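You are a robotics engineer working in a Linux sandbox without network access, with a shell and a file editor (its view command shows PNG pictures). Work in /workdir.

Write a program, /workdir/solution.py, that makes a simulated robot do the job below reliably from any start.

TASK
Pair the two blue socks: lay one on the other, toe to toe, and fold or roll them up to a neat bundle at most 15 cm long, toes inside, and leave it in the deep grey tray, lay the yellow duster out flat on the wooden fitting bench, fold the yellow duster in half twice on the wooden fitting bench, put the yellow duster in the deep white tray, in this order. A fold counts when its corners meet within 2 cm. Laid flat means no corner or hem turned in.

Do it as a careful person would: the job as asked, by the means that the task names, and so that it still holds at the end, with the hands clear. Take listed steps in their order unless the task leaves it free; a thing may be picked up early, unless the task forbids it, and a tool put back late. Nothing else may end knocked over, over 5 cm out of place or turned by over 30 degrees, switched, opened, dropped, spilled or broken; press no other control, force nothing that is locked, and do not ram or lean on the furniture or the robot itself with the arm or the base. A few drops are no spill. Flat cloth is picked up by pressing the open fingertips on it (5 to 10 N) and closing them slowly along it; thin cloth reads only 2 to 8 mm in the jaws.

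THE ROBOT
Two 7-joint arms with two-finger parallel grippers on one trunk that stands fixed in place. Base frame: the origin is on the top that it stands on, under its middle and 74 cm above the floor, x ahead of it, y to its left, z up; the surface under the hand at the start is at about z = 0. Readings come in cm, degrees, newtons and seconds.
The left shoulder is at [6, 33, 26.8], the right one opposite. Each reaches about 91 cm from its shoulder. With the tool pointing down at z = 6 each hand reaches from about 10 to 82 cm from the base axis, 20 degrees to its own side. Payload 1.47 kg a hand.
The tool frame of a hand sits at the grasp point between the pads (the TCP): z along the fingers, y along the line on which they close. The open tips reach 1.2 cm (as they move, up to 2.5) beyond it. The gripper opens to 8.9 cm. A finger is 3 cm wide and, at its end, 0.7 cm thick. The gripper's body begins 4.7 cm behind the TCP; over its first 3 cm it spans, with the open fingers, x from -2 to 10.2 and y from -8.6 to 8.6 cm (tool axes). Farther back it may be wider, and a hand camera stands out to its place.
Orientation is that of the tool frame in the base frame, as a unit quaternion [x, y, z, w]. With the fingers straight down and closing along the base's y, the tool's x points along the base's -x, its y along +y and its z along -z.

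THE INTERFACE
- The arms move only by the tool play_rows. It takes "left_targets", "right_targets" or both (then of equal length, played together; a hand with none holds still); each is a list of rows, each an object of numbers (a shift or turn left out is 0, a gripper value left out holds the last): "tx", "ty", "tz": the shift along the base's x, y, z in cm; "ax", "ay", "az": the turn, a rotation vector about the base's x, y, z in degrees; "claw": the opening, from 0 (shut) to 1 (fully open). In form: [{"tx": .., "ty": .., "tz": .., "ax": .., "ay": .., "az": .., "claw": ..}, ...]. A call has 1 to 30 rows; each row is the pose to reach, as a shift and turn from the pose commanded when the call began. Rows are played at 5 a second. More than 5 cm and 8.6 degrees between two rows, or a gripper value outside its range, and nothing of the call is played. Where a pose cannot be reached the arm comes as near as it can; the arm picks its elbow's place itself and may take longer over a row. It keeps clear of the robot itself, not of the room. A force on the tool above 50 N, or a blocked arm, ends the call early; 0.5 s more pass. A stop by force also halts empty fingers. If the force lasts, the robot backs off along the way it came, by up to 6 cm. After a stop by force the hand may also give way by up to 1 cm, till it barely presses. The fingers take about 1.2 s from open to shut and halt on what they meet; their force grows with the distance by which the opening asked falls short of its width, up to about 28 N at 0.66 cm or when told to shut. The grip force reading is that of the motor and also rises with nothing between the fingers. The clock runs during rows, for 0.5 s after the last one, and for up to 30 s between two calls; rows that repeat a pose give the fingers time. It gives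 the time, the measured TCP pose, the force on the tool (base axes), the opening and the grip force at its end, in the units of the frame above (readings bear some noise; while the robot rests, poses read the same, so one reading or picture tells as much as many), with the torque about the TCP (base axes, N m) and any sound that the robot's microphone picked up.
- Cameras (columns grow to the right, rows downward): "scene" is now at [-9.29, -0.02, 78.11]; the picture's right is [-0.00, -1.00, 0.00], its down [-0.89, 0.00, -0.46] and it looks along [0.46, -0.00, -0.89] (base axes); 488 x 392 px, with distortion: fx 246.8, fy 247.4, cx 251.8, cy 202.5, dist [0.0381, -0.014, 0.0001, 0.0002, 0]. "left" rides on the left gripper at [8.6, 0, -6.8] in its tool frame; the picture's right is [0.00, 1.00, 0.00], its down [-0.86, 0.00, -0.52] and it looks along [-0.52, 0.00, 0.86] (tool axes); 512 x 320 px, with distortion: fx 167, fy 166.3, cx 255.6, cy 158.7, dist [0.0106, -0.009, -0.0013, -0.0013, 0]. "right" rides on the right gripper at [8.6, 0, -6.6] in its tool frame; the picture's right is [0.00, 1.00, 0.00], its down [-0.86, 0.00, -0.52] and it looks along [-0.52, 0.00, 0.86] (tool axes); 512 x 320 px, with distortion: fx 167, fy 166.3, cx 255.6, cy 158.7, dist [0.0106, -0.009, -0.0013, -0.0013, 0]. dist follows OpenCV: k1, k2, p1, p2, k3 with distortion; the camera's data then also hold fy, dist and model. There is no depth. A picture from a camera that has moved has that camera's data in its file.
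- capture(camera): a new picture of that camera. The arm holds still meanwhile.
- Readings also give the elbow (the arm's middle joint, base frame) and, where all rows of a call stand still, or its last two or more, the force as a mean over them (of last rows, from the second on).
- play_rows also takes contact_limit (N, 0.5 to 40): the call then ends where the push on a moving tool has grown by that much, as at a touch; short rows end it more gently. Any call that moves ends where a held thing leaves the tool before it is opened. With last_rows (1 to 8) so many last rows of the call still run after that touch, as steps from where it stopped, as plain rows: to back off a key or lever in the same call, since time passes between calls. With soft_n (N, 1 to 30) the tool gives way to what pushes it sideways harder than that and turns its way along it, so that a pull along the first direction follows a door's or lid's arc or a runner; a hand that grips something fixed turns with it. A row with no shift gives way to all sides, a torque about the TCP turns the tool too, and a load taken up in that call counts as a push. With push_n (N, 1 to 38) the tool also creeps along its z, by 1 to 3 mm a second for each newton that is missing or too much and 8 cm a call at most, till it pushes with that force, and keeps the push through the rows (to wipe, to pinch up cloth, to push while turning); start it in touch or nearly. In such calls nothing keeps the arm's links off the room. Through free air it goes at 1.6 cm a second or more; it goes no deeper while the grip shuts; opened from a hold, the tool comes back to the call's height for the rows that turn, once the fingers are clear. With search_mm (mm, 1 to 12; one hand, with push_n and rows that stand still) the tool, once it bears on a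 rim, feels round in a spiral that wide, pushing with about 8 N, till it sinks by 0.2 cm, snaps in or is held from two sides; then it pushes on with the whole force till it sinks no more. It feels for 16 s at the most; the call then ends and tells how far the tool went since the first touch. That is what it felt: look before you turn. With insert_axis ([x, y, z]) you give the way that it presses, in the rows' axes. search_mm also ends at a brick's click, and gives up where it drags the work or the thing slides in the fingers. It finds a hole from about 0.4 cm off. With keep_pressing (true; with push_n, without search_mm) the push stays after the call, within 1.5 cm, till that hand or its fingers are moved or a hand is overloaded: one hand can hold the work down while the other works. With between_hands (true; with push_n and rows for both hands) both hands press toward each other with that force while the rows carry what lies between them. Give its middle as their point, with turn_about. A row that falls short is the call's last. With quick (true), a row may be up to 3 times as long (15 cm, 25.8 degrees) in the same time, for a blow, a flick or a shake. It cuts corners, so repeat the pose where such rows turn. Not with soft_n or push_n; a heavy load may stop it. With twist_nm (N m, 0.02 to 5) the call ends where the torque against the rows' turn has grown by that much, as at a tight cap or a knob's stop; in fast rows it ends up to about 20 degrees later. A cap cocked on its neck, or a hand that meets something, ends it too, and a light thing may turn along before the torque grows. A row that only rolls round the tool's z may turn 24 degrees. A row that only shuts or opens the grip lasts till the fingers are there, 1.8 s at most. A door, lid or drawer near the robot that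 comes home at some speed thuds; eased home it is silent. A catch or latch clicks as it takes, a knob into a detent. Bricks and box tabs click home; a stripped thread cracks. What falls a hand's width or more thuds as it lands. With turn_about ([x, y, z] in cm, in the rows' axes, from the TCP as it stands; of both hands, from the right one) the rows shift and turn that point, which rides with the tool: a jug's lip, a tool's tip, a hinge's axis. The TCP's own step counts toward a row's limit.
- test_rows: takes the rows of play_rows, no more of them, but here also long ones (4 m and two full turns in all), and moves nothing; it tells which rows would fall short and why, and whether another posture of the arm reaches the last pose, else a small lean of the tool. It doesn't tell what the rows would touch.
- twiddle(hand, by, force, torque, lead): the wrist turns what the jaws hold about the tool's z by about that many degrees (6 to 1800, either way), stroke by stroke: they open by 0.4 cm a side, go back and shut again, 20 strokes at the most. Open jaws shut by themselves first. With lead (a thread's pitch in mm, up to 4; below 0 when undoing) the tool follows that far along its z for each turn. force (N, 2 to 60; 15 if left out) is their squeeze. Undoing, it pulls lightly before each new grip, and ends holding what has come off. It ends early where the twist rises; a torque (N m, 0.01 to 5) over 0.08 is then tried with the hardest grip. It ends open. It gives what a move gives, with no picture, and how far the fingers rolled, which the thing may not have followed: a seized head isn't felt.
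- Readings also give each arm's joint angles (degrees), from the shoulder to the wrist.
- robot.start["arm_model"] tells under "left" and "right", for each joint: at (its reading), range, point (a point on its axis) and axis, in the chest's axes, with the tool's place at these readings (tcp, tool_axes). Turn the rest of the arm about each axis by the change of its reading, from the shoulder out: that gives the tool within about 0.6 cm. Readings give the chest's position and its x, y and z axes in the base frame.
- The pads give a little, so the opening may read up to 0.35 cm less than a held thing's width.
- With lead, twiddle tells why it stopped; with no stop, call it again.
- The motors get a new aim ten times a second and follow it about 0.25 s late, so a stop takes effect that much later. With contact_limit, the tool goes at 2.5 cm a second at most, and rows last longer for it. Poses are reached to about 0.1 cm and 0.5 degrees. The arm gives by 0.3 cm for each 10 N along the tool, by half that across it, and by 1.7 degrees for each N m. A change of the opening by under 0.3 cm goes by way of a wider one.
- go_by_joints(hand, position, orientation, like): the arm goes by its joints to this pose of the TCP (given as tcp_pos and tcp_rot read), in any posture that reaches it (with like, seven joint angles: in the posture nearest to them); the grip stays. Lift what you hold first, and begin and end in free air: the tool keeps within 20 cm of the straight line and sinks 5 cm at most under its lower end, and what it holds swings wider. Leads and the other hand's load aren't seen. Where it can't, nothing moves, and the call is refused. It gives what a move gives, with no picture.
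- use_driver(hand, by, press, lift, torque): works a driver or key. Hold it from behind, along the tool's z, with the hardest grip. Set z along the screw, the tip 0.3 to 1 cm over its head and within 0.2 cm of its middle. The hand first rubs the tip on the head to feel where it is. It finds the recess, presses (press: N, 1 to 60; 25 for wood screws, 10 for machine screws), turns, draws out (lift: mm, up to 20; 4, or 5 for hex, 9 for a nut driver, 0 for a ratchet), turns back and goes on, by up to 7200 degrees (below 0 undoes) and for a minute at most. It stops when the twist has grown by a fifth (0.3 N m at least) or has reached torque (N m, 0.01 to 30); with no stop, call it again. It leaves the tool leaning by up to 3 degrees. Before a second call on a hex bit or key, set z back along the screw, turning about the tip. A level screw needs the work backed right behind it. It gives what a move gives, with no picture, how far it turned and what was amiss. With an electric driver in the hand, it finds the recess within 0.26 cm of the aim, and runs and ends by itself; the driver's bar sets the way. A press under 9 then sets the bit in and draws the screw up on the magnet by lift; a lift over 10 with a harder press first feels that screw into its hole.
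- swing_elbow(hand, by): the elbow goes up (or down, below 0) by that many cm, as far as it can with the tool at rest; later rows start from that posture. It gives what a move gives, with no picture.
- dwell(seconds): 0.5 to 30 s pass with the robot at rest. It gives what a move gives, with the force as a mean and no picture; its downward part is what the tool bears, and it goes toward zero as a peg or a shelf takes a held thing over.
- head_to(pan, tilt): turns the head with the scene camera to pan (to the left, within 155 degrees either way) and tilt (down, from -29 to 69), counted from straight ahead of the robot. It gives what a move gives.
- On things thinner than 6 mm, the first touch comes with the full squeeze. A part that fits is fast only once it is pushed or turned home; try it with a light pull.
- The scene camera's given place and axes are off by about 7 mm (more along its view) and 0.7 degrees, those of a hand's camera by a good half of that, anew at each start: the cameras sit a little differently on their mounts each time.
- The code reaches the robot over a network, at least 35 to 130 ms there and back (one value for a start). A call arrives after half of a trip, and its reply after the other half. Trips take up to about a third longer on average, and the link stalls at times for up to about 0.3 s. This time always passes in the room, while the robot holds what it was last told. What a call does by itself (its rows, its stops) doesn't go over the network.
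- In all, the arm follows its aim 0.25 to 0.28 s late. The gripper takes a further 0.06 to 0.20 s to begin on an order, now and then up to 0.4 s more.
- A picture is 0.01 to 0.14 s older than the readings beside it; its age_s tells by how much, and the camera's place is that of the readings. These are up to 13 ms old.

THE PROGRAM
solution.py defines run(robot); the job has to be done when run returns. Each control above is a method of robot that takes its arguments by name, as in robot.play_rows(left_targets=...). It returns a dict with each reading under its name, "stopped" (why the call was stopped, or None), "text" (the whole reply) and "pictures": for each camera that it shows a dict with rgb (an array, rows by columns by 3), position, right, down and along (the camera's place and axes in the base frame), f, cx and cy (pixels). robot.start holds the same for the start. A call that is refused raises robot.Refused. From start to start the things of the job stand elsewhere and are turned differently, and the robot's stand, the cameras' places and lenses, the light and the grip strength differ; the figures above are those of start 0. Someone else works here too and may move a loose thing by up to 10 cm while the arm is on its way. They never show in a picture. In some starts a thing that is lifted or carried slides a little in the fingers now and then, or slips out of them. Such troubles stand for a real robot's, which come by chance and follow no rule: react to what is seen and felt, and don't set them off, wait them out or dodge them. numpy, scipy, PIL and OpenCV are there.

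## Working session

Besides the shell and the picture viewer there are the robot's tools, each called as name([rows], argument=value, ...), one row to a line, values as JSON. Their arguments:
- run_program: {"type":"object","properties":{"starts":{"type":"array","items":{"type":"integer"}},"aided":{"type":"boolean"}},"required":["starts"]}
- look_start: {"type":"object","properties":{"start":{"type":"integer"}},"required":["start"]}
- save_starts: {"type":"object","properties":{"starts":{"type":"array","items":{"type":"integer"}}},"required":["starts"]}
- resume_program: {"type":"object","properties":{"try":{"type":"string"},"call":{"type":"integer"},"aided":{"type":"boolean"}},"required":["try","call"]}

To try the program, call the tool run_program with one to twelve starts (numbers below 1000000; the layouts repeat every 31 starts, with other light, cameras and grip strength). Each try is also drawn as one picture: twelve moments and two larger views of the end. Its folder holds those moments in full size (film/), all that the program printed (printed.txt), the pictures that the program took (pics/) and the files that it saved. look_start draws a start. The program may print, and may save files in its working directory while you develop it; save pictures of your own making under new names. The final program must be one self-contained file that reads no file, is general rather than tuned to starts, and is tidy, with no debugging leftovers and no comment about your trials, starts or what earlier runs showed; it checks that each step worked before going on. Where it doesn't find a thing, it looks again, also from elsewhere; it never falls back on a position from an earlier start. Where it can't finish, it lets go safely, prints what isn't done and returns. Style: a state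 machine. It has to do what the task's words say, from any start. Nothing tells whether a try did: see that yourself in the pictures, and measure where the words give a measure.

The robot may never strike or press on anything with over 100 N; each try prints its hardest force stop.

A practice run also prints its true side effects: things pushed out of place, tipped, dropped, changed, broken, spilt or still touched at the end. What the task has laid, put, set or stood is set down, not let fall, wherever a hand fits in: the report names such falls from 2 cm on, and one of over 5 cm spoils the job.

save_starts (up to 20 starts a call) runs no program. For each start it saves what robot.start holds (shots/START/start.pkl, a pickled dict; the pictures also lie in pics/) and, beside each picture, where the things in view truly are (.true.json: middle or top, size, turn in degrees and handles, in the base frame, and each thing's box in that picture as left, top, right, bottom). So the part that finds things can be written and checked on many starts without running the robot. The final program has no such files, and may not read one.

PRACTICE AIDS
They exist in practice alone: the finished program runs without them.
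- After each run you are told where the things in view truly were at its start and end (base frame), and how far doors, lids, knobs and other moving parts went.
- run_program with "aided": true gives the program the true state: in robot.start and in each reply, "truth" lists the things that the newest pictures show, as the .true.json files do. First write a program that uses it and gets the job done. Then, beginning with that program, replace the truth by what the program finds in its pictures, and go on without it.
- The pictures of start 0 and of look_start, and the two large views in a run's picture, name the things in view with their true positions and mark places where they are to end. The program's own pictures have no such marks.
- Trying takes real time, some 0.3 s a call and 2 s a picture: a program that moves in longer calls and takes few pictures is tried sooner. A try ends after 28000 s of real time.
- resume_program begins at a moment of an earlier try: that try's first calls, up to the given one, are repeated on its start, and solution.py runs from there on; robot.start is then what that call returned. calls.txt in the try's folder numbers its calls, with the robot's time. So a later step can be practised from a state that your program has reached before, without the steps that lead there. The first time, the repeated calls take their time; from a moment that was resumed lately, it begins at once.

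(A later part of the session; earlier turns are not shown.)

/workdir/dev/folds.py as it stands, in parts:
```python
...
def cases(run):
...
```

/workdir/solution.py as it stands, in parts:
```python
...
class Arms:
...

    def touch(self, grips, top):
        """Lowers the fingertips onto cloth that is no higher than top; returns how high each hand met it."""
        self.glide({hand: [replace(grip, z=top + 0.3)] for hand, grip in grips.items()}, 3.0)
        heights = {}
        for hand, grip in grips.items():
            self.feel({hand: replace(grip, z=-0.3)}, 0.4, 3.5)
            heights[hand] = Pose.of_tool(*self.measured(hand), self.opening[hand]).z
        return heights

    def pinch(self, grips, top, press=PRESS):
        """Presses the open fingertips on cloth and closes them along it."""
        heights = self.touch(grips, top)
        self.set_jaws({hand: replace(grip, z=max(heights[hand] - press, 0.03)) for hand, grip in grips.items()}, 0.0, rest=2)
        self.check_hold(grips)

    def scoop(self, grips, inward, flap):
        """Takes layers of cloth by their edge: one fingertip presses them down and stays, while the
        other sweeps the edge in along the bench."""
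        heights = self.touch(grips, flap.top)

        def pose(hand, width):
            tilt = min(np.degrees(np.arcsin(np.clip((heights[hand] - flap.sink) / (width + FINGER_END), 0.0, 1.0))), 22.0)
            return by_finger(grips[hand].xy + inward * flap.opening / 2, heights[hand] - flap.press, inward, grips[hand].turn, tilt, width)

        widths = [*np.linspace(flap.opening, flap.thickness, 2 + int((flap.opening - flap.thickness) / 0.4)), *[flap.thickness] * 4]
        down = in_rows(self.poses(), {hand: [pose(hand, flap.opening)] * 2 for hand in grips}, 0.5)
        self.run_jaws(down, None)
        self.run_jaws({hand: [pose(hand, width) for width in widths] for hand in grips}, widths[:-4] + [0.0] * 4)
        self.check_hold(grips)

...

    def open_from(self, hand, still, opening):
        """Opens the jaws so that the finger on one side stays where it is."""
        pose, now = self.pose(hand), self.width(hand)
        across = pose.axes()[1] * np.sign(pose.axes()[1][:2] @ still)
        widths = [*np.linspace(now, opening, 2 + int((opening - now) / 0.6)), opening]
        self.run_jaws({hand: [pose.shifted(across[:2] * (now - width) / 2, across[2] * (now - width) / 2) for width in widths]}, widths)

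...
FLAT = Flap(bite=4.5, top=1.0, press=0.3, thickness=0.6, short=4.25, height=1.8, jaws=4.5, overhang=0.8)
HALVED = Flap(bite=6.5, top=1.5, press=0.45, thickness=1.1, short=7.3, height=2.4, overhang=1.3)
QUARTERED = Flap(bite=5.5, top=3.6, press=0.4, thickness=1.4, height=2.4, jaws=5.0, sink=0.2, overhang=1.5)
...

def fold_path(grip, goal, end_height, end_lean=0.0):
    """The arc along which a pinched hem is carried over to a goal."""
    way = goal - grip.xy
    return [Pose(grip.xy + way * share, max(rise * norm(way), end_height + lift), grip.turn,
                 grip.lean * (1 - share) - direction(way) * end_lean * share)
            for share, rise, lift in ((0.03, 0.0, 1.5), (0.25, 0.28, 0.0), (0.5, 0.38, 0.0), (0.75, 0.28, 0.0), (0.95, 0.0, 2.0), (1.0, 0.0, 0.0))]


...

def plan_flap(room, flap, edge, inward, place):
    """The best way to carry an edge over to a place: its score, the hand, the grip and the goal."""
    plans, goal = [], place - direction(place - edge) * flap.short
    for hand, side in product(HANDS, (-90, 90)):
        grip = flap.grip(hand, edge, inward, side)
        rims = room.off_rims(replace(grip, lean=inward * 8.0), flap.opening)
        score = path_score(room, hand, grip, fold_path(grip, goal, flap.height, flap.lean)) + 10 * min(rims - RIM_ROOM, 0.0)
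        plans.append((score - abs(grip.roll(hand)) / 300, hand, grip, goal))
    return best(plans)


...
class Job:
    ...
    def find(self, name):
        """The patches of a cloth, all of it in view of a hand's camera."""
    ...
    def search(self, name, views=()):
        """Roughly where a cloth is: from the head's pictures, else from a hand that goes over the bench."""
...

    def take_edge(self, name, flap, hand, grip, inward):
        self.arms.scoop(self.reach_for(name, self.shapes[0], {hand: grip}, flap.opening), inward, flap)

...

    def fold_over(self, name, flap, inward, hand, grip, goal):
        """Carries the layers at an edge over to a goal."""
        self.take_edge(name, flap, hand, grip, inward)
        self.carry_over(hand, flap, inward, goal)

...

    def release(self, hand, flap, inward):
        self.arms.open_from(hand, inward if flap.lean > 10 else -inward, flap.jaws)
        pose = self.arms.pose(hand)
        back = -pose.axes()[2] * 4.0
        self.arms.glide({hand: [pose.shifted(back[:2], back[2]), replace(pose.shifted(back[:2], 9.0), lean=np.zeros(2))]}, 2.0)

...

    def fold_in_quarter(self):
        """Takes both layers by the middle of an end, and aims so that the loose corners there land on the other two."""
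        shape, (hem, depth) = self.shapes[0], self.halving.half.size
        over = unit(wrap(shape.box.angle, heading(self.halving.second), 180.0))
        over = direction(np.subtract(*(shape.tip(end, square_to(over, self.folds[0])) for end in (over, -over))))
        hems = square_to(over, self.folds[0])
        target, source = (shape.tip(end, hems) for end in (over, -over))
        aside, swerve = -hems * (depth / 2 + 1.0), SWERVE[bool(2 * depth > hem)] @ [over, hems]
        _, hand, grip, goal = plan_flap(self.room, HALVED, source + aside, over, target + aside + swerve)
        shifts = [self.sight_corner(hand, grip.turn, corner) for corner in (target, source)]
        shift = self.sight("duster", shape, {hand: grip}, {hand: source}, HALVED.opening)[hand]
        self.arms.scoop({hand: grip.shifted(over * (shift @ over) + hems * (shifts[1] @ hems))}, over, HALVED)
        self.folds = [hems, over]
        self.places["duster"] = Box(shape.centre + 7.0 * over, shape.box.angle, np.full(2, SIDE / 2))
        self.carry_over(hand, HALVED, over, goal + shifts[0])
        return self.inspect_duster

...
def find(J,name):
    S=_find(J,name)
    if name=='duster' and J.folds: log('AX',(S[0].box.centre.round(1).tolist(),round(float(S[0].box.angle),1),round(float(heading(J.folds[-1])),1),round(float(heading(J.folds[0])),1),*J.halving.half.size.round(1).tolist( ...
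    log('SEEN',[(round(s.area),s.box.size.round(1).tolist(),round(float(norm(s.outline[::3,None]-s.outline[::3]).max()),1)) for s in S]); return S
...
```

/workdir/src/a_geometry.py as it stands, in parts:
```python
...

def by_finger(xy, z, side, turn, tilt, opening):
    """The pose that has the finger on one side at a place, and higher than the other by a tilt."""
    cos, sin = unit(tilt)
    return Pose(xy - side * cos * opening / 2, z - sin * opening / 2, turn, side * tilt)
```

```bash
cd /workdir; python - <<'E'
import re
s=open('runs/030_start376/solution.py').read()
for name in ('def scoop','def touch','def fold_path','def fold_over','def release','def open_from','def fold_in_quarter','def take_edge','def by_finger','HALVED =','def plan_flap'):
    i=s.find(name)
    if i<0: print('no',name); continue
    j=re.search(r'\n\n|\n[A-Z]',s[i:]).start() if name!='def scoop' else s[i:].index('check_hold')+20
    print(re.sub(r'\s*""".*?"""','',s[i:i+j],flags=re.S))
E
grep -n "def by_finger" -A6 src/a_geometry.py
```

```text
def scoop(self, grips, inward, flap):
        heights = self.touch(grips, flap.top)

        def pose(hand, width):
            tilt = min(np.degrees(np.arcsin(np.clip((heights[hand] - flap.sink) / (width + FINGER_END), 0.0, 1.0))), 22.0)
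            return by_finger(grips[hand].xy + inward * flap.opening / 2, heights[hand] - flap.press, inward, grips[hand].turn, tilt, width)

        widths = [*np.linspace(flap.opening, flap.thickness, 2 + int((flap.opening - flap.thickness) / flap.pace)), *[flap.thickness] * 4]
        down = in_rows(self.poses(), {hand: [pose(hand, flap.opening)] * 2 for hand in grips}, 0.5)
        self.run_jaws(down, None)
        self.run_jaws({hand: [pose(hand, width) for width in widths] for hand in grips}, widths[:-4] + [0.0] * 4)
        self.check_hold(grips)

 
def touch(self, grips, top):
        self.glide({hand: [replace(grip, z=top + 0.3)] for hand, grip in grips.items()}, 3.0)
        heights = {}
        for hand, grip in grips.items():
            self.feel({hand: replace(grip, z=-0.3)}, 0.4, 3.5)
            heights[hand] = Pose.of_tool(*self.measured(hand), self.opening[hand]).z
        return heights
def fold_path(grip, goal, end_height, end_lean=0.0):
    way = goal - grip.xy
    return [Pose(grip.xy + way * share, max(rise * norm(way), end_height + lift), grip.turn,
                 grip.lean * (1 - share) - direction(way) * end_lean * share)
            for share, rise, lift in ((0.03, 0.0, 1.5), (0.25, 0.28, 0.0), (0.5, 0.38, 0.0), (0.75, 0.28, 0.0), (0.95, 0.0, 2.0), (1.0, 0.0, 0.0))]
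def fold_over(self, name, flap, edge, inward, place):
        _, hand, grip, goal = plan_flap(self.room, flap, edge, inward, place)
        self.take_edge(name, flap, hand, grip, inward)
        self.arms.glide({hand: fold_path(self.arms.pose(hand), goal, flap.height, flap.lean)}, 2.0)
        self.arms.check_hold([hand])
        self.arms.open_from(hand, inward if flap.lean > 10 else -inward, flap.jaws)
        pose = self.arms.pose(hand)
        back = -pose.axes()[2] * 4.0
        self.arms.glide({hand: [pose.shifted(back[:2], back[2]), replace(pose.shifted(back[:2], 9.0), lean=np.zeros(2))]}, 2.0)
no def release
def open_from(self, hand, still, opening):
        pose, now = self.pose(hand), self.width(hand)
        across = pose.axes()[1] * np.sign(pose.axes()[1][:2] @ still)
        widths = [*np.linspace(now, opening, 2 + int((opening - now) / 0.6)), opening]
        self.run_jaws({hand: [pose.shifted(across[:2] * (now - width) / 2, across[2] * (now - width) / 2) for width in widths]}, widths)
def fold_in_quarter(self):
        shape = self.shapes[0]
        over, aside = unit(wrap(shape.box.angle, heading(self.second), 180.0)), self.folds[0] * HALVED.aside
        self.folds.append(over)
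        self.fold_over("duster", HALVED, shape.end(-over) + aside, over, shape.end(over) + aside)
        self.places["duster"] = Box(shape.centre + 7.0 * over, shape.box.angle, np.full(2, SIDE / 2))
        return self.inspect_duster
def take_edge(self, name, flap, hand, grip, inward):
        self.arms.scoop(self.reach_for(name, self.shapes[0], {hand: grip}, flap.opening), inward, flap)
def by_finger(xy, z, side, turn, tilt, opening):
    cos, sin = unit(tilt)
    return Pose(xy - side * cos * opening / 2, z - sin * opening / 2, turn, side * tilt)
HALVED = Flap(bite=6.5, top=1.5, press=0.45, thickness=1.1, short=6.6, height=2.4, sink=0.3, aside=-1.0, pace=0.4)
def plan_flap(room, flap, edge, inward, place):
    plans, goal = [], place - direction(place - edge) * flap.short
    for hand, side in product(HANDS, (-90, 90)):
        grip = flap.grip(hand, edge, inward, side)
        rims = room.off_rims(replace(grip, lean=inward * 8.0), flap.opening)
        score = path_score(room, hand, grip, fold_path(grip, goal, flap.height, flap.lean)) + 10 * min(rims - RIM_ROOM, 0.0)
        plans.append((score - abs(Arm(hand, grip).roll) / 300, hand, grip, goal))
    return best(plans)
540:def by_finger(xy, z, side, turn, tilt, opening):
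541-    """The pose that has the finger on one side at a place, and higher than the other by a tilt."""
542-    cos, sin = unit(tilt)
543-    return Pose(xy - side * cos * opening / 2, z - sin * opening / 2, turn, side * tilt)
```

```bash
cd /workdir; cat > dev/stows.py <<'E'
exec(open('/workdir/dev/folds.py').read().split("if __name__")[0])
f=lambda a:' '.join('%4.1f'%x for x in np.ravel(a))
for run in sys.argv[1:]:
    for d,kind,o,A,c0,c1,c2,var,B,i in cases(run):
        js=[j for j in range(i+1,min(i+5,len(B)-1)) if B[j][0]=='stow_duster']
        if not js or not B[js[0]+1][1] or 'SETBACK' in B[js[0]][2]: continue
        j=js[0]; T=B[j][1]; L=B[j][2].split('\n'); k=[n for n,l in enumerate(L) if l.startswith('HELD')][0]
        pos=lambda l:np.array(ast.literal_eval(re.search(r' [lr] (\[[^\]]*\])',l).group(1)))
        P=[pos(l) for l in L[k:] if 'play_rows' in l or 'go_by' in l]; held=pos(L[k-1]); v=P[-2][:2]-P[-3][:2]; v/=-np.hypot(*v); u=np.array([v[1],-v[0]])*np.sign(np.linalg.det(A)); A2=np.array([u,v]).T
        rel=lambda c,A:((c[o,:2]-c[o[0],:2])@A)[1:].T
        g=lambda c,p,A:(c[o,:2]-p[:2])@A
        print(d[-3:],kind,L[k][5:],'before u',f(rel(c2,A)[0]),'v',f(rel(c2,A)[1]),'L1',f(g(c2,held,A)[0]),'| held u',f(rel(T[1],A)[0]),'v',f(rel(T[1],A)[1]),'L1',f(g(T[1],held,A)[0]))
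        print('      hang z',f(T[2][o,2]-P[-4][2]),'| laid u',f(rel(T[-2],A2)[0]),'v',f(rel(T[-2],A2)[1]),'L1',f(g(T[-2],P[-3],A2)[0]),'| end u',f(rel(B[j+1][1][-1],A2)[0]),'v',f(rel(B[j+1][1][-1],A2)[1]))
E
python dev/stows.py 037; grep -h "^L \|^R " runs/036_start*/log.txt | grep -A3 heldB | cut -c1-110 | head -40
```

```text
499 S 1.53 before u  0.6 -0.8 -1.8 v -0.1 -0.2  0.4 L1  4.4 11.0 | held u  0.6 -0.7 -1.7 v  0.0 -0.2  0.5 L1  4.4 10.9
      hang z -3.8 -3.0 -3.0 -2.7 | laid u  1.2 -0.2 -1.2 v  0.0  3.4  3.4 L1  5.9  6.4 | end u  1.3 -0.2 -1.2 v  0.1  3.5  3.6
503 S 1.38 before u  1.2  0.3  0.1 v -0.5  0.7  0.2 L1  6.3 10.9 | held u  1.2  0.3  0.0 v -0.5  0.7  0.2 L1  6.5 11.1
      hang z -15.1 -13.9 -13.4 -12.1 | laid u  1.7  2.1  1.6 v  0.8  0.8  0.2 L1  4.9  9.5 | end u  1.6  2.0  1.5 v  0.9  0.8  0.3
503 S 1.32 before u  1.3  0.5 -1.0 v -0.3  0.3  0.7 L1  5.5 11.0 | held u  1.3  0.5 -1.0 v -0.3  0.3  0.8 L1  5.6 11.1
      hang z -13.7 -12.7 -12.3 -11.9 | laid u  1.3  1.0 -0.6 v  0.1  1.4  1.8 L1  5.5  9.1 | end u  1.3  1.0 -0.5 v  0.1  1.3  1.7
505 S 1.28 before u  1.2  0.4 -1.2 v  0.1  0.7  0.8 L1  6.0 10.8 | held u  1.3  0.4 -1.2 v  0.0  0.6  0.7 L1  6.0 10.8
      hang z -13.5 -12.6 -12.6 -12.3 | laid u  1.9  1.6 -0.0 v -0.3  1.2  2.1 L1  4.8  8.7 | end u  1.9  1.6 -0.1 v -0.3  1.2  2.1
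509 L 1.65 before u  1.2  1.6  0.3 v -0.4 -0.9 -1.3 L1  6.2 10.3 | held u  1.2  1.6  0.3 v -0.4 -1.0 -1.2 L1  6.4 10.3
      hang z -6.3 -4.1 -3.9 -3.2 | laid u  2.1  1.8  0.6 v  0.3  0.4  0.1 L1  3.7  8.5 | end u  2.2  2.0  0.8 v  0.2  0.3  0.0
511 S 1.38 before u  1.0  0.5 -0.6 v  0.4  1.3  1.2 L1  5.7 11.0 | held u  0.9  0.5 -0.7 v  0.3  1.4  1.1 L1  5.7 10.8
      hang z -12.9 -12.8 -13.9 -13.4 | laid u  1.2  1.3 -0.4 v  2.7  4.0  4.6 L1  5.5  5.5 | end u  1.2  1.3 -0.4 v  2.8  4.0  4.8
511 L 1.59 before u  1.6 -0.0 -3.5 v -0.3  0.4  0.1 L1  5.9 10.0 | held u  1.6 -0.1 -3.6 v -0.3  0.5  0.1 L1  5.7 10.3
      hang z -14.3 -12.3 -12.4 -11.8 | laid u  2.6  2.0 -2.6 v -0.9  0.6  1.1 L1  5.0  8.1 | end u  2.6  2.1 -2.5 v -0.9  0.7  1.1
515 S 1.35 before u  1.0  0.6 -1.2 v  0.2  0.5  0.6 L1  5.8 10.8 | held u  0.9  0.7 -1.3 v  0.2  0.4  0.5 L1  5.9 10.8
      hang z -13.4 -12.9 -12.9 -12.4 | laid u  1.4  0.9 -0.3 v  1.7  2.5  3.0 L1  4.5  7.7 | end u  1.5  0.9 -0.3 v  1.6  2.1  2.5
522 S 1.49 before u  0.7 -1.0 -1.5 v -0.4  1.2  0.8 L1  6.1 11.3 | held u  0.7 -1.0 -1.5 v -0.4  1.3  0.8 L1  6.1 11.1
      hang z -14.4 -12.3 -13.9 -13.4 | laid u  2.0  0.4 -0.6 v -1.4  1.0  1.0 L1  4.4 10.4 | end u  2.0  0.4 -0.6 v -1.3  1.0  1.0
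522 L 1.56 before u  0.5  0.1 -1.7 v  0.0 -0.5 -0.6 L1  5.4 10.9 | held u  0.6  0.2 -1.7 v  0.1 -0.4 -0.4 L1  5.6 11.1
      hang z -13.4 -11.0 -10.8 -11.2 | laid u  1.7  0.7 -1.3 v -0.8 -0.3  0.6 L1  6.7  8.9 | end u  1.8  0.8 -1.3 v -0.8 -0.3  0.5
L heldB m2.3 u 2.2,1.8,0.3 v -0.7,0.3,-0.1 z 0.3,0.7,1.2,2.1 L1 5.4,9.7 h0.7 w1.44 lean-0
L hang m3.5 u 1.9,1.6,0.0 v 1.9,3.1,3.2 z 3.7,4.9,4.8,5.3 L1 5.1,-0.6 h14.4 w1.30 lean0
L laid m2.1 u 2.0,1.8,0.1 v -0.5,0.3,0.2 z 0.3,0.8,1.3,2.1 L1 5.3,9.1 h2.0 w1.30 lean0
R TB b5.5 lead4 lean0 m2.1 u 2.0,1.8,0.1 v -0.5,0.3,0.3 z 0.3,0.8,1.3,2.0 top 3.9 size 15.5,15.3 area 223
--
L heldB m4.6 u 4.0,2.6,1.7 v -2.2,-1.2,-0.8 z 0.3,0.3,1.4,2.6 L1 4.3,10.8 h0.9 w1.19 lean0
L hang m5.0 u 4.5,3.7,2.4 v 0.6,2.9,4.4 z 1.2,4.5,4.8,5.0 L1 2.7,-1.2 h15.1 w0.99 lean0
L laid m4.5 u 4.5,3.7,3.2 v -0.2,-0.4,-0.4 z 0.3,0.3,1.4,2.7 L1 2.3,10.8 h2.0 w0.99 lean0
R TB b5.5 lead4 lean25 m4.4 u 4.4,3.8,3.2 v -0.4,-0.6,-0.6 z 0.3,0.3,1.4,2.8 top 3.8 size 16.1,16.5 area 231
```

```bash
cd /workdir; wc -l src/*.py dev/e23.py dev/lab.py dev/hooks.py dev/tail.py; cat src/e_job.py
```

```text
   543 src/a_geometry.py
   380 src/b_vision.py
   295 src/c_arms.py
   408 src/d_plans.py
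   425 src/e_job.py
    22 src/z_run.py
    47 dev/e23.py
    25 dev/lab.py
    55 dev/hooks.py
    48 dev/tail.py
  2248 total


# --------------------------------------------------------------------------------------------
# The job
# --------------------------------------------------------------------------------------------

PANS = (-70.0, 70.0, 0.0)
COLOUR = {"socks": is_blue, "duster": is_yellow}
BUNDLE_LENGTH = 15.0
FLAT_AREA = 780.0           # the least that the duster covers when nothing of it is turned in
PEEL_INSET, PEEL_PRESS, PEEL_HEIGHT = 2.8, 0.25, 24.0
FRESH_STARTS = 3            # how often a badly folded duster is opened again
ATTEMPTS = {"survey": 3, "draw_sock": 5, "lay_out_sock": 4, "stack_socks": 4, "fold_toes": 3, "fold_heels": 3, "stow_socks": 4,
            "drag_duster": 14, "spread_duster": 12, "fold_in_half": 6, "fold_in_quarter": 6, "stow_duster": 6, "peel_duster": 10}
SETBACKS = 15
STEPS = ("pairing the socks", "folding the socks to a bundle", "leaving the bundle in the grey tray", "laying the duster out flat",
         "folding the duster in half", "folding it in half again", "putting it in the white tray")


class Job:
    """The state machine. Each state returns the next one. The states that act are followed by an
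    inspection, which judges from a new picture how far the work has really come."""

    def __init__(self, robot):
        self.arms = Arms(robot)
        self.room = None
        self.inspection = self.survey
        self.done = 0           # how many of the steps have been seen to be done
        self.flaws = []         # what was left short of what is asked
        self.places = {}        # the box round each cloth where it is expected
        self.shapes = []        # the patches of the cloth that was looked at last
        self.sock_area = self.sock_length = None
        self.stack = None
        self.leg = None         # direction from the socks' heels to their cuffs
        self.sites = self.spread = None
        self.doubtful = []      # where the corners were let go by which it has just been laid out
        self.corners = []       # of the duster, to take it by
        self.halving = None
        self.least_score = -3.0     # of a plan for its folds; below that it is laid out elsewhere
        self.folds = []         # the direction in which each of its folds went
        self.areas = []         # that it covered after each attempt to open it
        self.fresh_starts = 0

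    # Finding things ---------------------------------------------------------------------------

    def patches(self, view, name, around, half=45.0):
        return [shape for shape in cloth_in(view, COLOUR[name], around, half=half) if self.room.bench.distance(shape.centre) < 3.0]

    def find(self, name):
        """The patches of a cloth, all of it in view of a hand's camera."""
        place = self.places[name]
        for _ in range(4):
            shapes = self.patches(self.arms.look(replace(place, size=place.size + 5.0)), name, place.centre)
            if not shapes:
                place = self.search(name)
                continue
            outline = np.vstack([shape.outline for shape in shapes])
            place = self.places[name] = Box.around(outline)
            if all(shape.whole for shape in shapes):
                return shapes
            cut = np.vstack([shape.outline[shape.unseen] for shape in shapes])
            place = Box.around(np.vstack([outline, cut + 8.0 * direction(cut - place.centre)]))
        raise Setback(f"no clear view of the {name}")

    def search(self, name, views=()):
        """Roughly where a cloth is: from the head's pictures, else from a hand that goes over the bench."""
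        bench = self.room.bench
        if not views:
            self.arms.travel({})
            views = [self.arms.scene(pan) for pan in PANS]
        tiles = (self.arms.look(Box(bench.centre + unit(bench.angle) * along, bench.angle, np.array([30.0, 50.0])))
                 for along in (45.0, -45.0, 15.0, -15.0))
        for group in chain([views], ([tile] for tile in tiles)):
            outlines = [shape.outline for view in group for shape in self.patches(view, name, bench.centre, 80.0)]
            if outlines:
                return Box.around(np.vstack(outlines))
        raise Setback(f"the {name} cannot be found")

    def find_trays(self, views=()):
        """Looks at the places where the bench has not been seen bare until both trays are found."""
        found, grid = [], Grid(self.room.bench.centre, 80.0, 1.0)
        unseen = Room(self.room.bench).free(grid.points) > 0
        reachable = np.max([self.room.margin(hand, Pose(grid.points, 1.0, heading(grid.points - SHOULDER[hand][:2]),
                                                        direction(grid.points - SHOULDER[hand][:2]) * lean))
                            for hand in HANDS for lean in (-25.0, 0.0, 25.0)], axis=0) > 0
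        for _ in range(10):
            for view in views:
                surfaces = Surfaces(view, grid, 0.0)
                unseen &= ~ndimage.binary_opening(surfaces.wood | surfaces.cloth)
            spot = grid.points.reshape(-1, 2)[(ndimage.distance_transform_edt(unseen) * np.where(reachable, 1.0, 0.3)).argmax()]
            views = [self.arms.look(Box(spot, 0.0, np.full(2, TRAY_SIDE)))]
            unseen &= norm(grid.points - spot) > 3.0
            for whiteness, tray in trays_in(views[0], self.room.bench, spot):
                if norm(tray.centre - spot) < 16.0 and all(norm(tray.centre - known.centre) > 12.0 for _, known in found):
                    found.append((whiteness, tray))
                    unseen &= tray.distance(grid.points) > 1.0
            if len(found) >= 2:
                found.sort(key=lambda entry: entry[0])
                self.room.trays = {"grey": found[0][1], "white": found[-1][1]}
                return
        raise Setback("the trays cannot be found")

    def find_tray(self, name):
        """Looks at a tray again, which someone may have moved."""
        for _ in range(3):
            old = self.room.trays[name]
            view = self.arms.look(replace(old, size=old.size + 4.0))
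            trays = [tray for whiteness, tray in trays_in(view, self.room.bench, old.centre)
                     if norm(tray.centre - old.centre) < 14.0 and whiteness * (1 if name == "white" else -1) > -1.0]
            if not trays:
                self.find_trays()
                continue
            tray = self.room.trays[name] = min(trays, key=lambda tray: norm(tray.centre - old.centre))
            if norm(tray.centre - old.centre) < 3.0:
                return tray
        raise Setback(f"no clear view of the {name} tray")

    def in_tray(self, name):
        return self.find_tray(name).distance(self.shapes[0].outline).max() < 0.8

    # Handling ---------------------------------------------------------------------------------

    def sight(self, name, shape, poses, spots, opening):
        """Brings the hands over poses; returns by how much a close look corrects a spot of the outline for each."""
        self.arms.travel(poses, {hand: opening for hand in poses})
        shifts = {hand: shift_since(shape, self.arms.picture(hand), COLOUR[name], spots[hand]) for hand in poses}
        if any(shift is None for shift in shifts.values()):
            raise Setback(f"the {name} moved")
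        return shifts

    def sight_targets(self, poses, spots, opening):
        """The same for the spots on which a fold is to land, which stay as they are if the hands cannot get over them."""
        with suppress(NoWay):
            return self.sight("duster", self.shapes[0], poses, spots, opening)
        return {hand: np.zeros(2) for hand in poses}

    def sight_corner(self, hand, turn, corner):
        """The same for one corner of the folded duster. Its layers may stand up, so the camera is brought right over it."""
        turns = turn + np.arange(-90.0, 91.0, 15.0)
        poses = Pose(corner - unit(turns) * CAMERA_IN_TOOL[0], CLEAR, turns)
        pose = poses.at(np.argmax(np.minimum(self.room.margin(hand, poses, alone=True), 0.5) - np.abs(turns - turn) / 200))
        return self.sight_targets({hand: pose}, {hand: corner}, HALVED.opening)[hand]

    def reach_for(self, name, shape, grips, opening):
        """Brings the hands over their grips; returns the grips as corrected by a close look."""
        shifts = self.sight(name, shape, grips, {hand: grip.xy for hand, grip in grips.items()}, opening)
        return {hand: grip.shifted(shifts[hand]) for hand, grip in grips.items()}

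    def take(self, name, shape, grips, opening, top=1.0, press=PRESS):
        grips = self.reach_for(name, shape, grips, opening)
        self.arms.pinch(grips, top, press)
        return grips

    def take_edge(self, name, flap, hand, grip, inward):
        self.arms.scoop(self.reach_for(name, self.shapes[0], {hand: grip}, flap.opening), inward, flap)

    def trail(self, hand, path):
        """Takes a pinched sock along a hanging path and lets it go."""
        for part, step in ((path[:4], 3.5), (path[4:5], 2.0), (path[5:], 2.5)):
            self.arms.glide({hand: part}, step)
            self.arms.check_hold([hand])
        self.arms.let_go([hand], TOE_JAWS)

    def fold_over(self, name, flap, inward, hand, grip, goal):
        """Carries the layers at an edge over to a goal."""
        self.take_edge(name, flap, hand, grip, inward)
        self.carry_over(hand, flap, inward, goal)

    def carry_over(self, hand, flap, inward, goal):
        self.arms.glide({hand: fold_path(self.arms.pose(hand), goal, flap.height, flap.lean)}, 2.0)
        self.arms.check_hold([hand])
        self.release(hand, flap, inward)

    def release(self, hand, flap, inward):
        self.arms.open_from(hand, inward if flap.lean > 10 else -inward, flap.jaws)
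        pose = self.arms.pose(hand)
        back = -pose.axes()[2] * 4.0
        self.arms.glide({hand: [pose.shifted(back[:2], back[2]), replace(pose.shifted(back[:2], 9.0), lean=np.zeros(2))]}, 2.0)

    def stow(self, name, flap, inward, tray_name):
        """Takes a folded cloth by an edge and lays it in a tray; returns the angle by which it was turned."""
        size, tray = self.shapes[0].extent(inward), self.room.trays[tray_name]
        hanging = flap.hanging(size[0])
        _, hand, grip, side = plan_stow(self.room, flap, self.shapes[0].end(-inward), inward, size, tray)
        self.take_edge(name, flap, hand, grip, inward)
        upright = replace(self.arms.pose(hand), lean=np.zeros(2))
        lifted, over_rims = replace(upright.shifted(inward * 0.7 * (hanging - 3.0)), z=hanging + 3.5), hanging + TRAY_HEIGHT + 4.0
        self.arms.glide({hand: [upright.shifted(inward * 0.3, 2.0), lifted, replace(lifted, z=over_rims)]}, 1.5)
        for _ in range(3):
            _, place, lying = plan_place(self.room, hand, tray, flap, size, side)
            path = lay_path(place, lying, hanging)
            self.arms.travel({hand: replace(path[0], z=over_rims)})
            self.arms.check_hold([hand])
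            if not tray_gone(self.arms.picture(hand), tray):
                self.places[name] = tray
                self.arms.glide({hand: path}, 1.2)
                self.arms.open_from(hand, lying, flap.jaws)
                self.arms.glide({hand: [self.arms.pose(hand).shifted(up=up) for up in (4.0, 10.0)]}, 2.0)
                return heading(lying) - heading(inward)
            tray = self.find_tray(tray_name)
        raise Setback(f"the {tray_name} tray is not where it was seen")

    def put_down(self):
        """Sets whatever the hands hold down on the bench, and lets go."""
        shut = [hand for hand in HANDS if self.arms.holds(hand)]
        holding = [hand for hand in shut if self.arms.width(hand) > EMPTY]
        with suppress(Setback):
            if len(holding) == 1 and self.arms.pose(holding[0]).z > CLEAR:
                pose = self.arms.pose(holding[0])
                self.arms.travel({holding[0]: plan_rest(self.room, holding[0], pose.xy, pose.z)})
        with suppress(Setback):
            if holding:
                self.arms.feel({hand: self.room.within_reach(hand, replace(self.arms.pose(hand), z=1.5)) for hand in holding}, 0.5, 4.0)
        with suppress(Setback):
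            if shut:
                self.arms.let_go(shut, 4.5)

    # States: the survey and the socks ---------------------------------------------------------

    def survey(self):
        views = [self.arms.scene(pan) for pan in PANS]
        bench = bench_in(views)
        if bench is None:
            raise Setback("the bench cannot be found")
        self.room = self.arms.room = Room(bench)
        for view in views:
            view.balance(bench)
        self.arms.travel({})
        self.places = {name: self.search(name, views) for name in COLOUR}
        self.find_trays(views)
        return self.inspect_socks

    def inspect_socks(self):
        self.inspection = self.inspect_socks
        self.shapes = self.find("socks")
        singles = (self.shapes if len(self.shapes) > 1 else self.shapes[0].cut_at_notches())[:2]
        area, length = sum(shape.area for shape in self.shapes), self.shapes[0].box.size[0]
        if self.stack is None:
            self.sock_area, self.sock_length = area / 2, max(single.box.size[0] for single in singles)
        if len(self.shapes) > 1 or area > 1.25 * self.sock_area or length > self.sock_length + 3.0:
            self.done = 0
            if len(singles) < 2 or any(single.area < 0.8 * self.sock_area or single.box.size[0] < 0.85 * self.sock_length for single in singles):
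                return self.lay_out_sock
            self.stack = plan_stack(self.room, [Sock(single) for single in singles])
            return self.draw_sock if self.stack.cramped(self.room) else self.stack_socks
        self.done = 1
        if length > 0.8 * self.sock_length:
            return self.fold_toes
        stowed = length < TRAY_SIDE and self.in_tray("grey")
        if length > BUNDLE_LENGTH + 2.0 and not stowed:
            return self.fold_heels
        self.done = 2
        if not stowed:
            return self.stow_socks
        if length > BUNDLE_LENGTH + 0.5:
            self.flaws.append(f"the socks' bundle is {length:.0f} cm long")
        self.done = 3
        return self.inspect_duster

    def draw_sock(self):
        """Draws a sock's toe away from a tray, so that the hand fits in."""
        sock, lean, other = self.stack.cramped(self.room)[0]
        hand, grip, shift = plan_draw(self.room, sock, lean, other)
        grip = self.take("socks", sock.shape, {hand: grip}, TOE_JAWS)[hand]
        self.arms.glide({hand: [grip.shifted(up=1.5), grip.shifted(shift, 1.5), grip.shifted(shift, 0.8)]}, 1.2)
        self.arms.let_go([hand], TOE_JAWS + 1.0)
        return self.inspect_socks

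    def lay_out_sock(self):
        """Takes a sock that lies crumpled or askew by its farthest end, and lays it out beside the other again."""
        if self.stack is None:
            raise Setback("the two socks cannot be told apart")
        distance = self.stack.lower.shape.distance
        shape = max(self.shapes, key=lambda shape: distance(shape.outline).max())
        end = shape.outline[distance(shape.outline).argmax()]
        inward = direction(shape.points[norm(shape.points - end) < 7.0].mean(axis=0) - end)
        hand, grip, path = plan_lay_out(self.room, end, inward, self.stack.upper)
        self.take("socks", shape, {hand: grip}, TOE_JAWS, 2.5)
        self.places["socks"] = Box.around(np.vstack([self.stack.upper.shape.outline, self.stack.lower.shape.outline]))
        self.trail(hand, path)
        return self.inspect_socks

    def stack_socks(self):
        plan = self.stack
        grip = self.take("socks", plan.upper.shape, {plan.hand: plan.grip}, TOE_JAWS)[plan.hand]
        self.leg = plan.lower.leg
        self.trail(plan.hand, plan.path(grip))
        self.places["socks"] = plan.lower.shape.box
        return self.inspect_socks

    def fold_toes(self):
        pair = Sock(self.shapes[0], self.leg)
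        self.leg = pair.leg
        place = pair.cuff - pair.leg * TOES_SHORT + left_of(pair.leg) * pair.heel_side * TOES_ASIDE
        inward = direction(place - pair.toe)
        self.fold_over("socks", TOES, inward, *plan_flap(self.room, TOES, pair.toe, inward, place)[1:])
        self.places["socks"] = Box((pair.bend + pair.cuff) / 2, heading(pair.leg), np.array([24.0, 12.0]))
        return self.inspect_socks

    def fold_heels(self):
        shape = self.shapes[0]
        leg = self.leg = unit(wrap(shape.box.angle, heading(self.leg), 180.0))
        self.fold_over("socks", HEELS, leg, *plan_flap(self.room, HEELS, shape.end(-leg), leg, shape.end(leg))[1:])
        return self.inspect_socks

    def stow_socks(self):
        self.leg = turned(self.leg, self.stow("socks", BUNDLE, self.leg, "grey"))
        return self.inspect_socks

    # States: the duster -----------------------------------------------------------------------

    def inspect_duster(self):
        self.inspection = self.inspect_duster
        self.shapes = self.find("duster")
        shape = self.shapes[0]
        self.corners = square_corners(shape)
        if self.corners and shape.area > FLAT_AREA and shape.box.size[1] > 0.9 * shape.box.size[0]:
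            self.done, self.folds, self.areas = 4, [], []
            score, self.halving = plan_halving(self.room, self.corners)
            if score > self.least_score:
                return self.fold_in_half
            self.least_score -= 3.0
        stowed = shape.area < TRAY_SIDE ** 2 and self.in_tray("white") if len(self.folds) == 2 else False
        if len(self.folds) == 2 and self.fold_counts(shape, 1):
            self.folds.pop()
        if self.folds and (self.fold_counts(shape, len(self.folds)) or self.accept(shape)):
            self.done = 4 + len(self.folds) + stowed
            return None if stowed else self.stow_duster if len(self.folds) == 2 else self.fold_in_quarter
        self.done = 3
        self.corners = shape.corners()
        self.areas.append(shape.area)
        stuck = len(self.areas) > 2 and max(self.areas[-2:]) < 1.08 * self.areas[-3]
        if self.folds or stuck or self.room.trays["white"].distance(shape.centre) < 0:
            return self.peel_duster
        self.sites = self.sites or Sites(self.room)
        self.spread = plan_spread(self.room, self.sites, self.corners, self.doubtful)
        return self.spread_duster if self.spread else self.drag_duster

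    def fold_counts(self, shape, folds):
        """Whether the duster's outline is that of so many good folds."""
        over = unit(wrap(shape.box.angle, heading(self.folds[0]), 90.0))
        expected = self.halving.half.size[::-1] / [1, folds] + [0.5, 0.7 * folds]
        return np.abs(shape.extent(over) - expected).max() < 1.3 and shape.area > 0.88 * shape.box.size.prod()

    def accept(self, shape):
        """When no fresh start is left, a fold that is out is noted and kept."""
        if self.fresh_starts < FRESH_STARTS or shape.area > 2.6 * self.halving.half.size.prod() / 2 ** len(self.folds):
            return False
        self.flaws.append("the duster's corners may be more than 2 cm apart")
        return True

    def peel_duster(self):
        """Opens a doubled duster: lifts its top layer alone, from a little inside a corner."""
        shape = self.shapes[0]
        corners = [corner for corner in self.corners if all((corner.xy - shape.centre) @ over > 0 for over in self.folds)] or self.corners
        self.fresh_starts += bool(self.folds)
        self.folds, self.areas = [], []
        self.pull([replace(corner, xy=corner.xy + corner.inward * PEEL_INSET) for corner in corners], 4.0, PEEL_PRESS, PEEL_HEIGHT)
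        return self.inspect_duster

    def drag_duster(self):
        """Pulls the duster along by a corner, which opens it and shows its other corners."""
        self.pull(self.corners, 2.0, PRESS, 6.0)
        return self.inspect_duster

    def pull(self, corners, top, press, height):
        plans = [(plan_drag(self.room, corner), corner) for corner in corners]
        _, hand, grip, end = best((score + 8 * corner.quality() - 8 * (corner.quality() < 0.02), *plan) for (score, *plan), corner in plans)
        grip = self.take("duster", self.shapes[0], {hand: grip}, CORNER_JAWS, top, press)[hand]
        length, way = norm(end.xy - grip.xy), direction(end.xy - grip.xy)
        self.doubtful = []
        self.places["duster"] = Box(end.xy - 14.0 * way, heading(way), np.array([34.0, 26.0]))
        pull = [replace(end, xy=grip.xy + way * along, z=height) for along in (10.0, max(length - 0.8 * height, 11.0))]
        self.arms.glide({hand: [grip.shifted(up=height / 2), *pull, end]}, 3.5)
        self.arms.let_go([hand], CORNER_JAWS + 0.5)

    def spread_duster(self):
        """Holds the duster up by two corners, draws its hem taut and trails it onto the bench."""
        plan = self.spread
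        grips = self.take("duster", self.shapes[0], plan.grips, CORNER_JAWS, 1.5)
        self.places["duster"] = Box(plan.centre, heading(plan.ahead), np.full(2, SIDE))
        self.arms.glide(plan.carry(grips), 3.5)
        self.arms.check_hold(HANDS)
        self.arms.feel({hand: self.room.within_reach(hand, pose) for hand, pose in plan.hanging(SIDE + 4.0).items()}, 0.2, 2.5)
        gap = norm(self.arms.pose("left").xy - self.arms.pose("right").xy) - 0.4
        self.arms.glide({hand: [pose] for hand, pose in plan.hanging(gap).items()}, 2.5)
        self.arms.glide(plan.lay(gap), 2.5)
        self.doubtful = [pose.xy for pose in self.arms.poses().values()]
        self.arms.let_go(HANDS, CORNER_JAWS + 0.5)
        return self.inspect_duster

    def fold_in_half(self):
        shape, plan = self.shapes[0], self.halving
        above = {hand: replace(grip, xy=plan.goals[hand]) for hand, grip in plan.grips.items()}
        shifts = self.sight_targets(above, plan.targets, FLAT.opening)
        self.arms.scoop(self.reach_for("duster", shape, plan.grips, FLAT.opening), plan.over, FLAT)
        self.folds, self.places["duster"] = [plan.over], plan.half
        paths = {hand: fold_path(self.arms.pose(hand), plan.goals[hand] + shifts[hand], FLAT.height) for hand in HANDS}
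        slack = {hand: -0.3 * SIGN[hand] * unit(plan.half.angle) for hand in HANDS}
        self.arms.glide({hand: [pose.shifted(slack[hand]) for pose in path[:-1]] + path[-1:] for hand, path in paths.items()}, 2.5)
        self.arms.let_go(HANDS, FLAT.jaws)
        return self.inspect_duster

    def fold_in_quarter(self):
        """Takes both layers by the middle of an end, and aims so that the loose corners there land on the other two."""
        shape, (hem, depth) = self.shapes[0], self.halving.half.size
        over = unit(wrap(shape.box.angle, heading(self.halving.second), 180.0))
        over = direction(np.subtract(*(shape.tip(end, square_to(over, self.folds[0])) for end in (over, -over))))
        hems = square_to(over, self.folds[0])
        target, source = (shape.tip(end, hems) for end in (over, -over))
        aside, swerve = -hems * (depth / 2 + 1.0), SWERVE[bool(2 * depth > hem)] @ [over, hems]
        _, hand, grip, goal = plan_flap(self.room, HALVED, source + aside, over, target + aside + swerve)
        shifts = [self.sight_corner(hand, grip.turn, corner) for corner in (target, source)]
        shift = self.sight("duster", shape, {hand: grip}, {hand: source}, HALVED.opening)[hand]
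        self.arms.scoop({hand: grip.shifted(over * (shift @ over) + hems * (shifts[1] @ hems))}, over, HALVED)
        self.folds = [hems, over]
        self.places["duster"] = Box(shape.centre + 7.0 * over, shape.box.angle, np.full(2, SIDE / 2))
        self.carry_over(hand, HALVED, over, goal + shifts[0])
        return self.inspect_duster

    def stow_duster(self):
        inward = unit(wrap(self.shapes[0].box.angle, heading(self.folds[0]), 90.0))
        angle = self.stow("duster", QUARTERED, inward, "white")
        self.folds = [turned(over, angle) for over in self.folds]
        return self.inspect_duster
```

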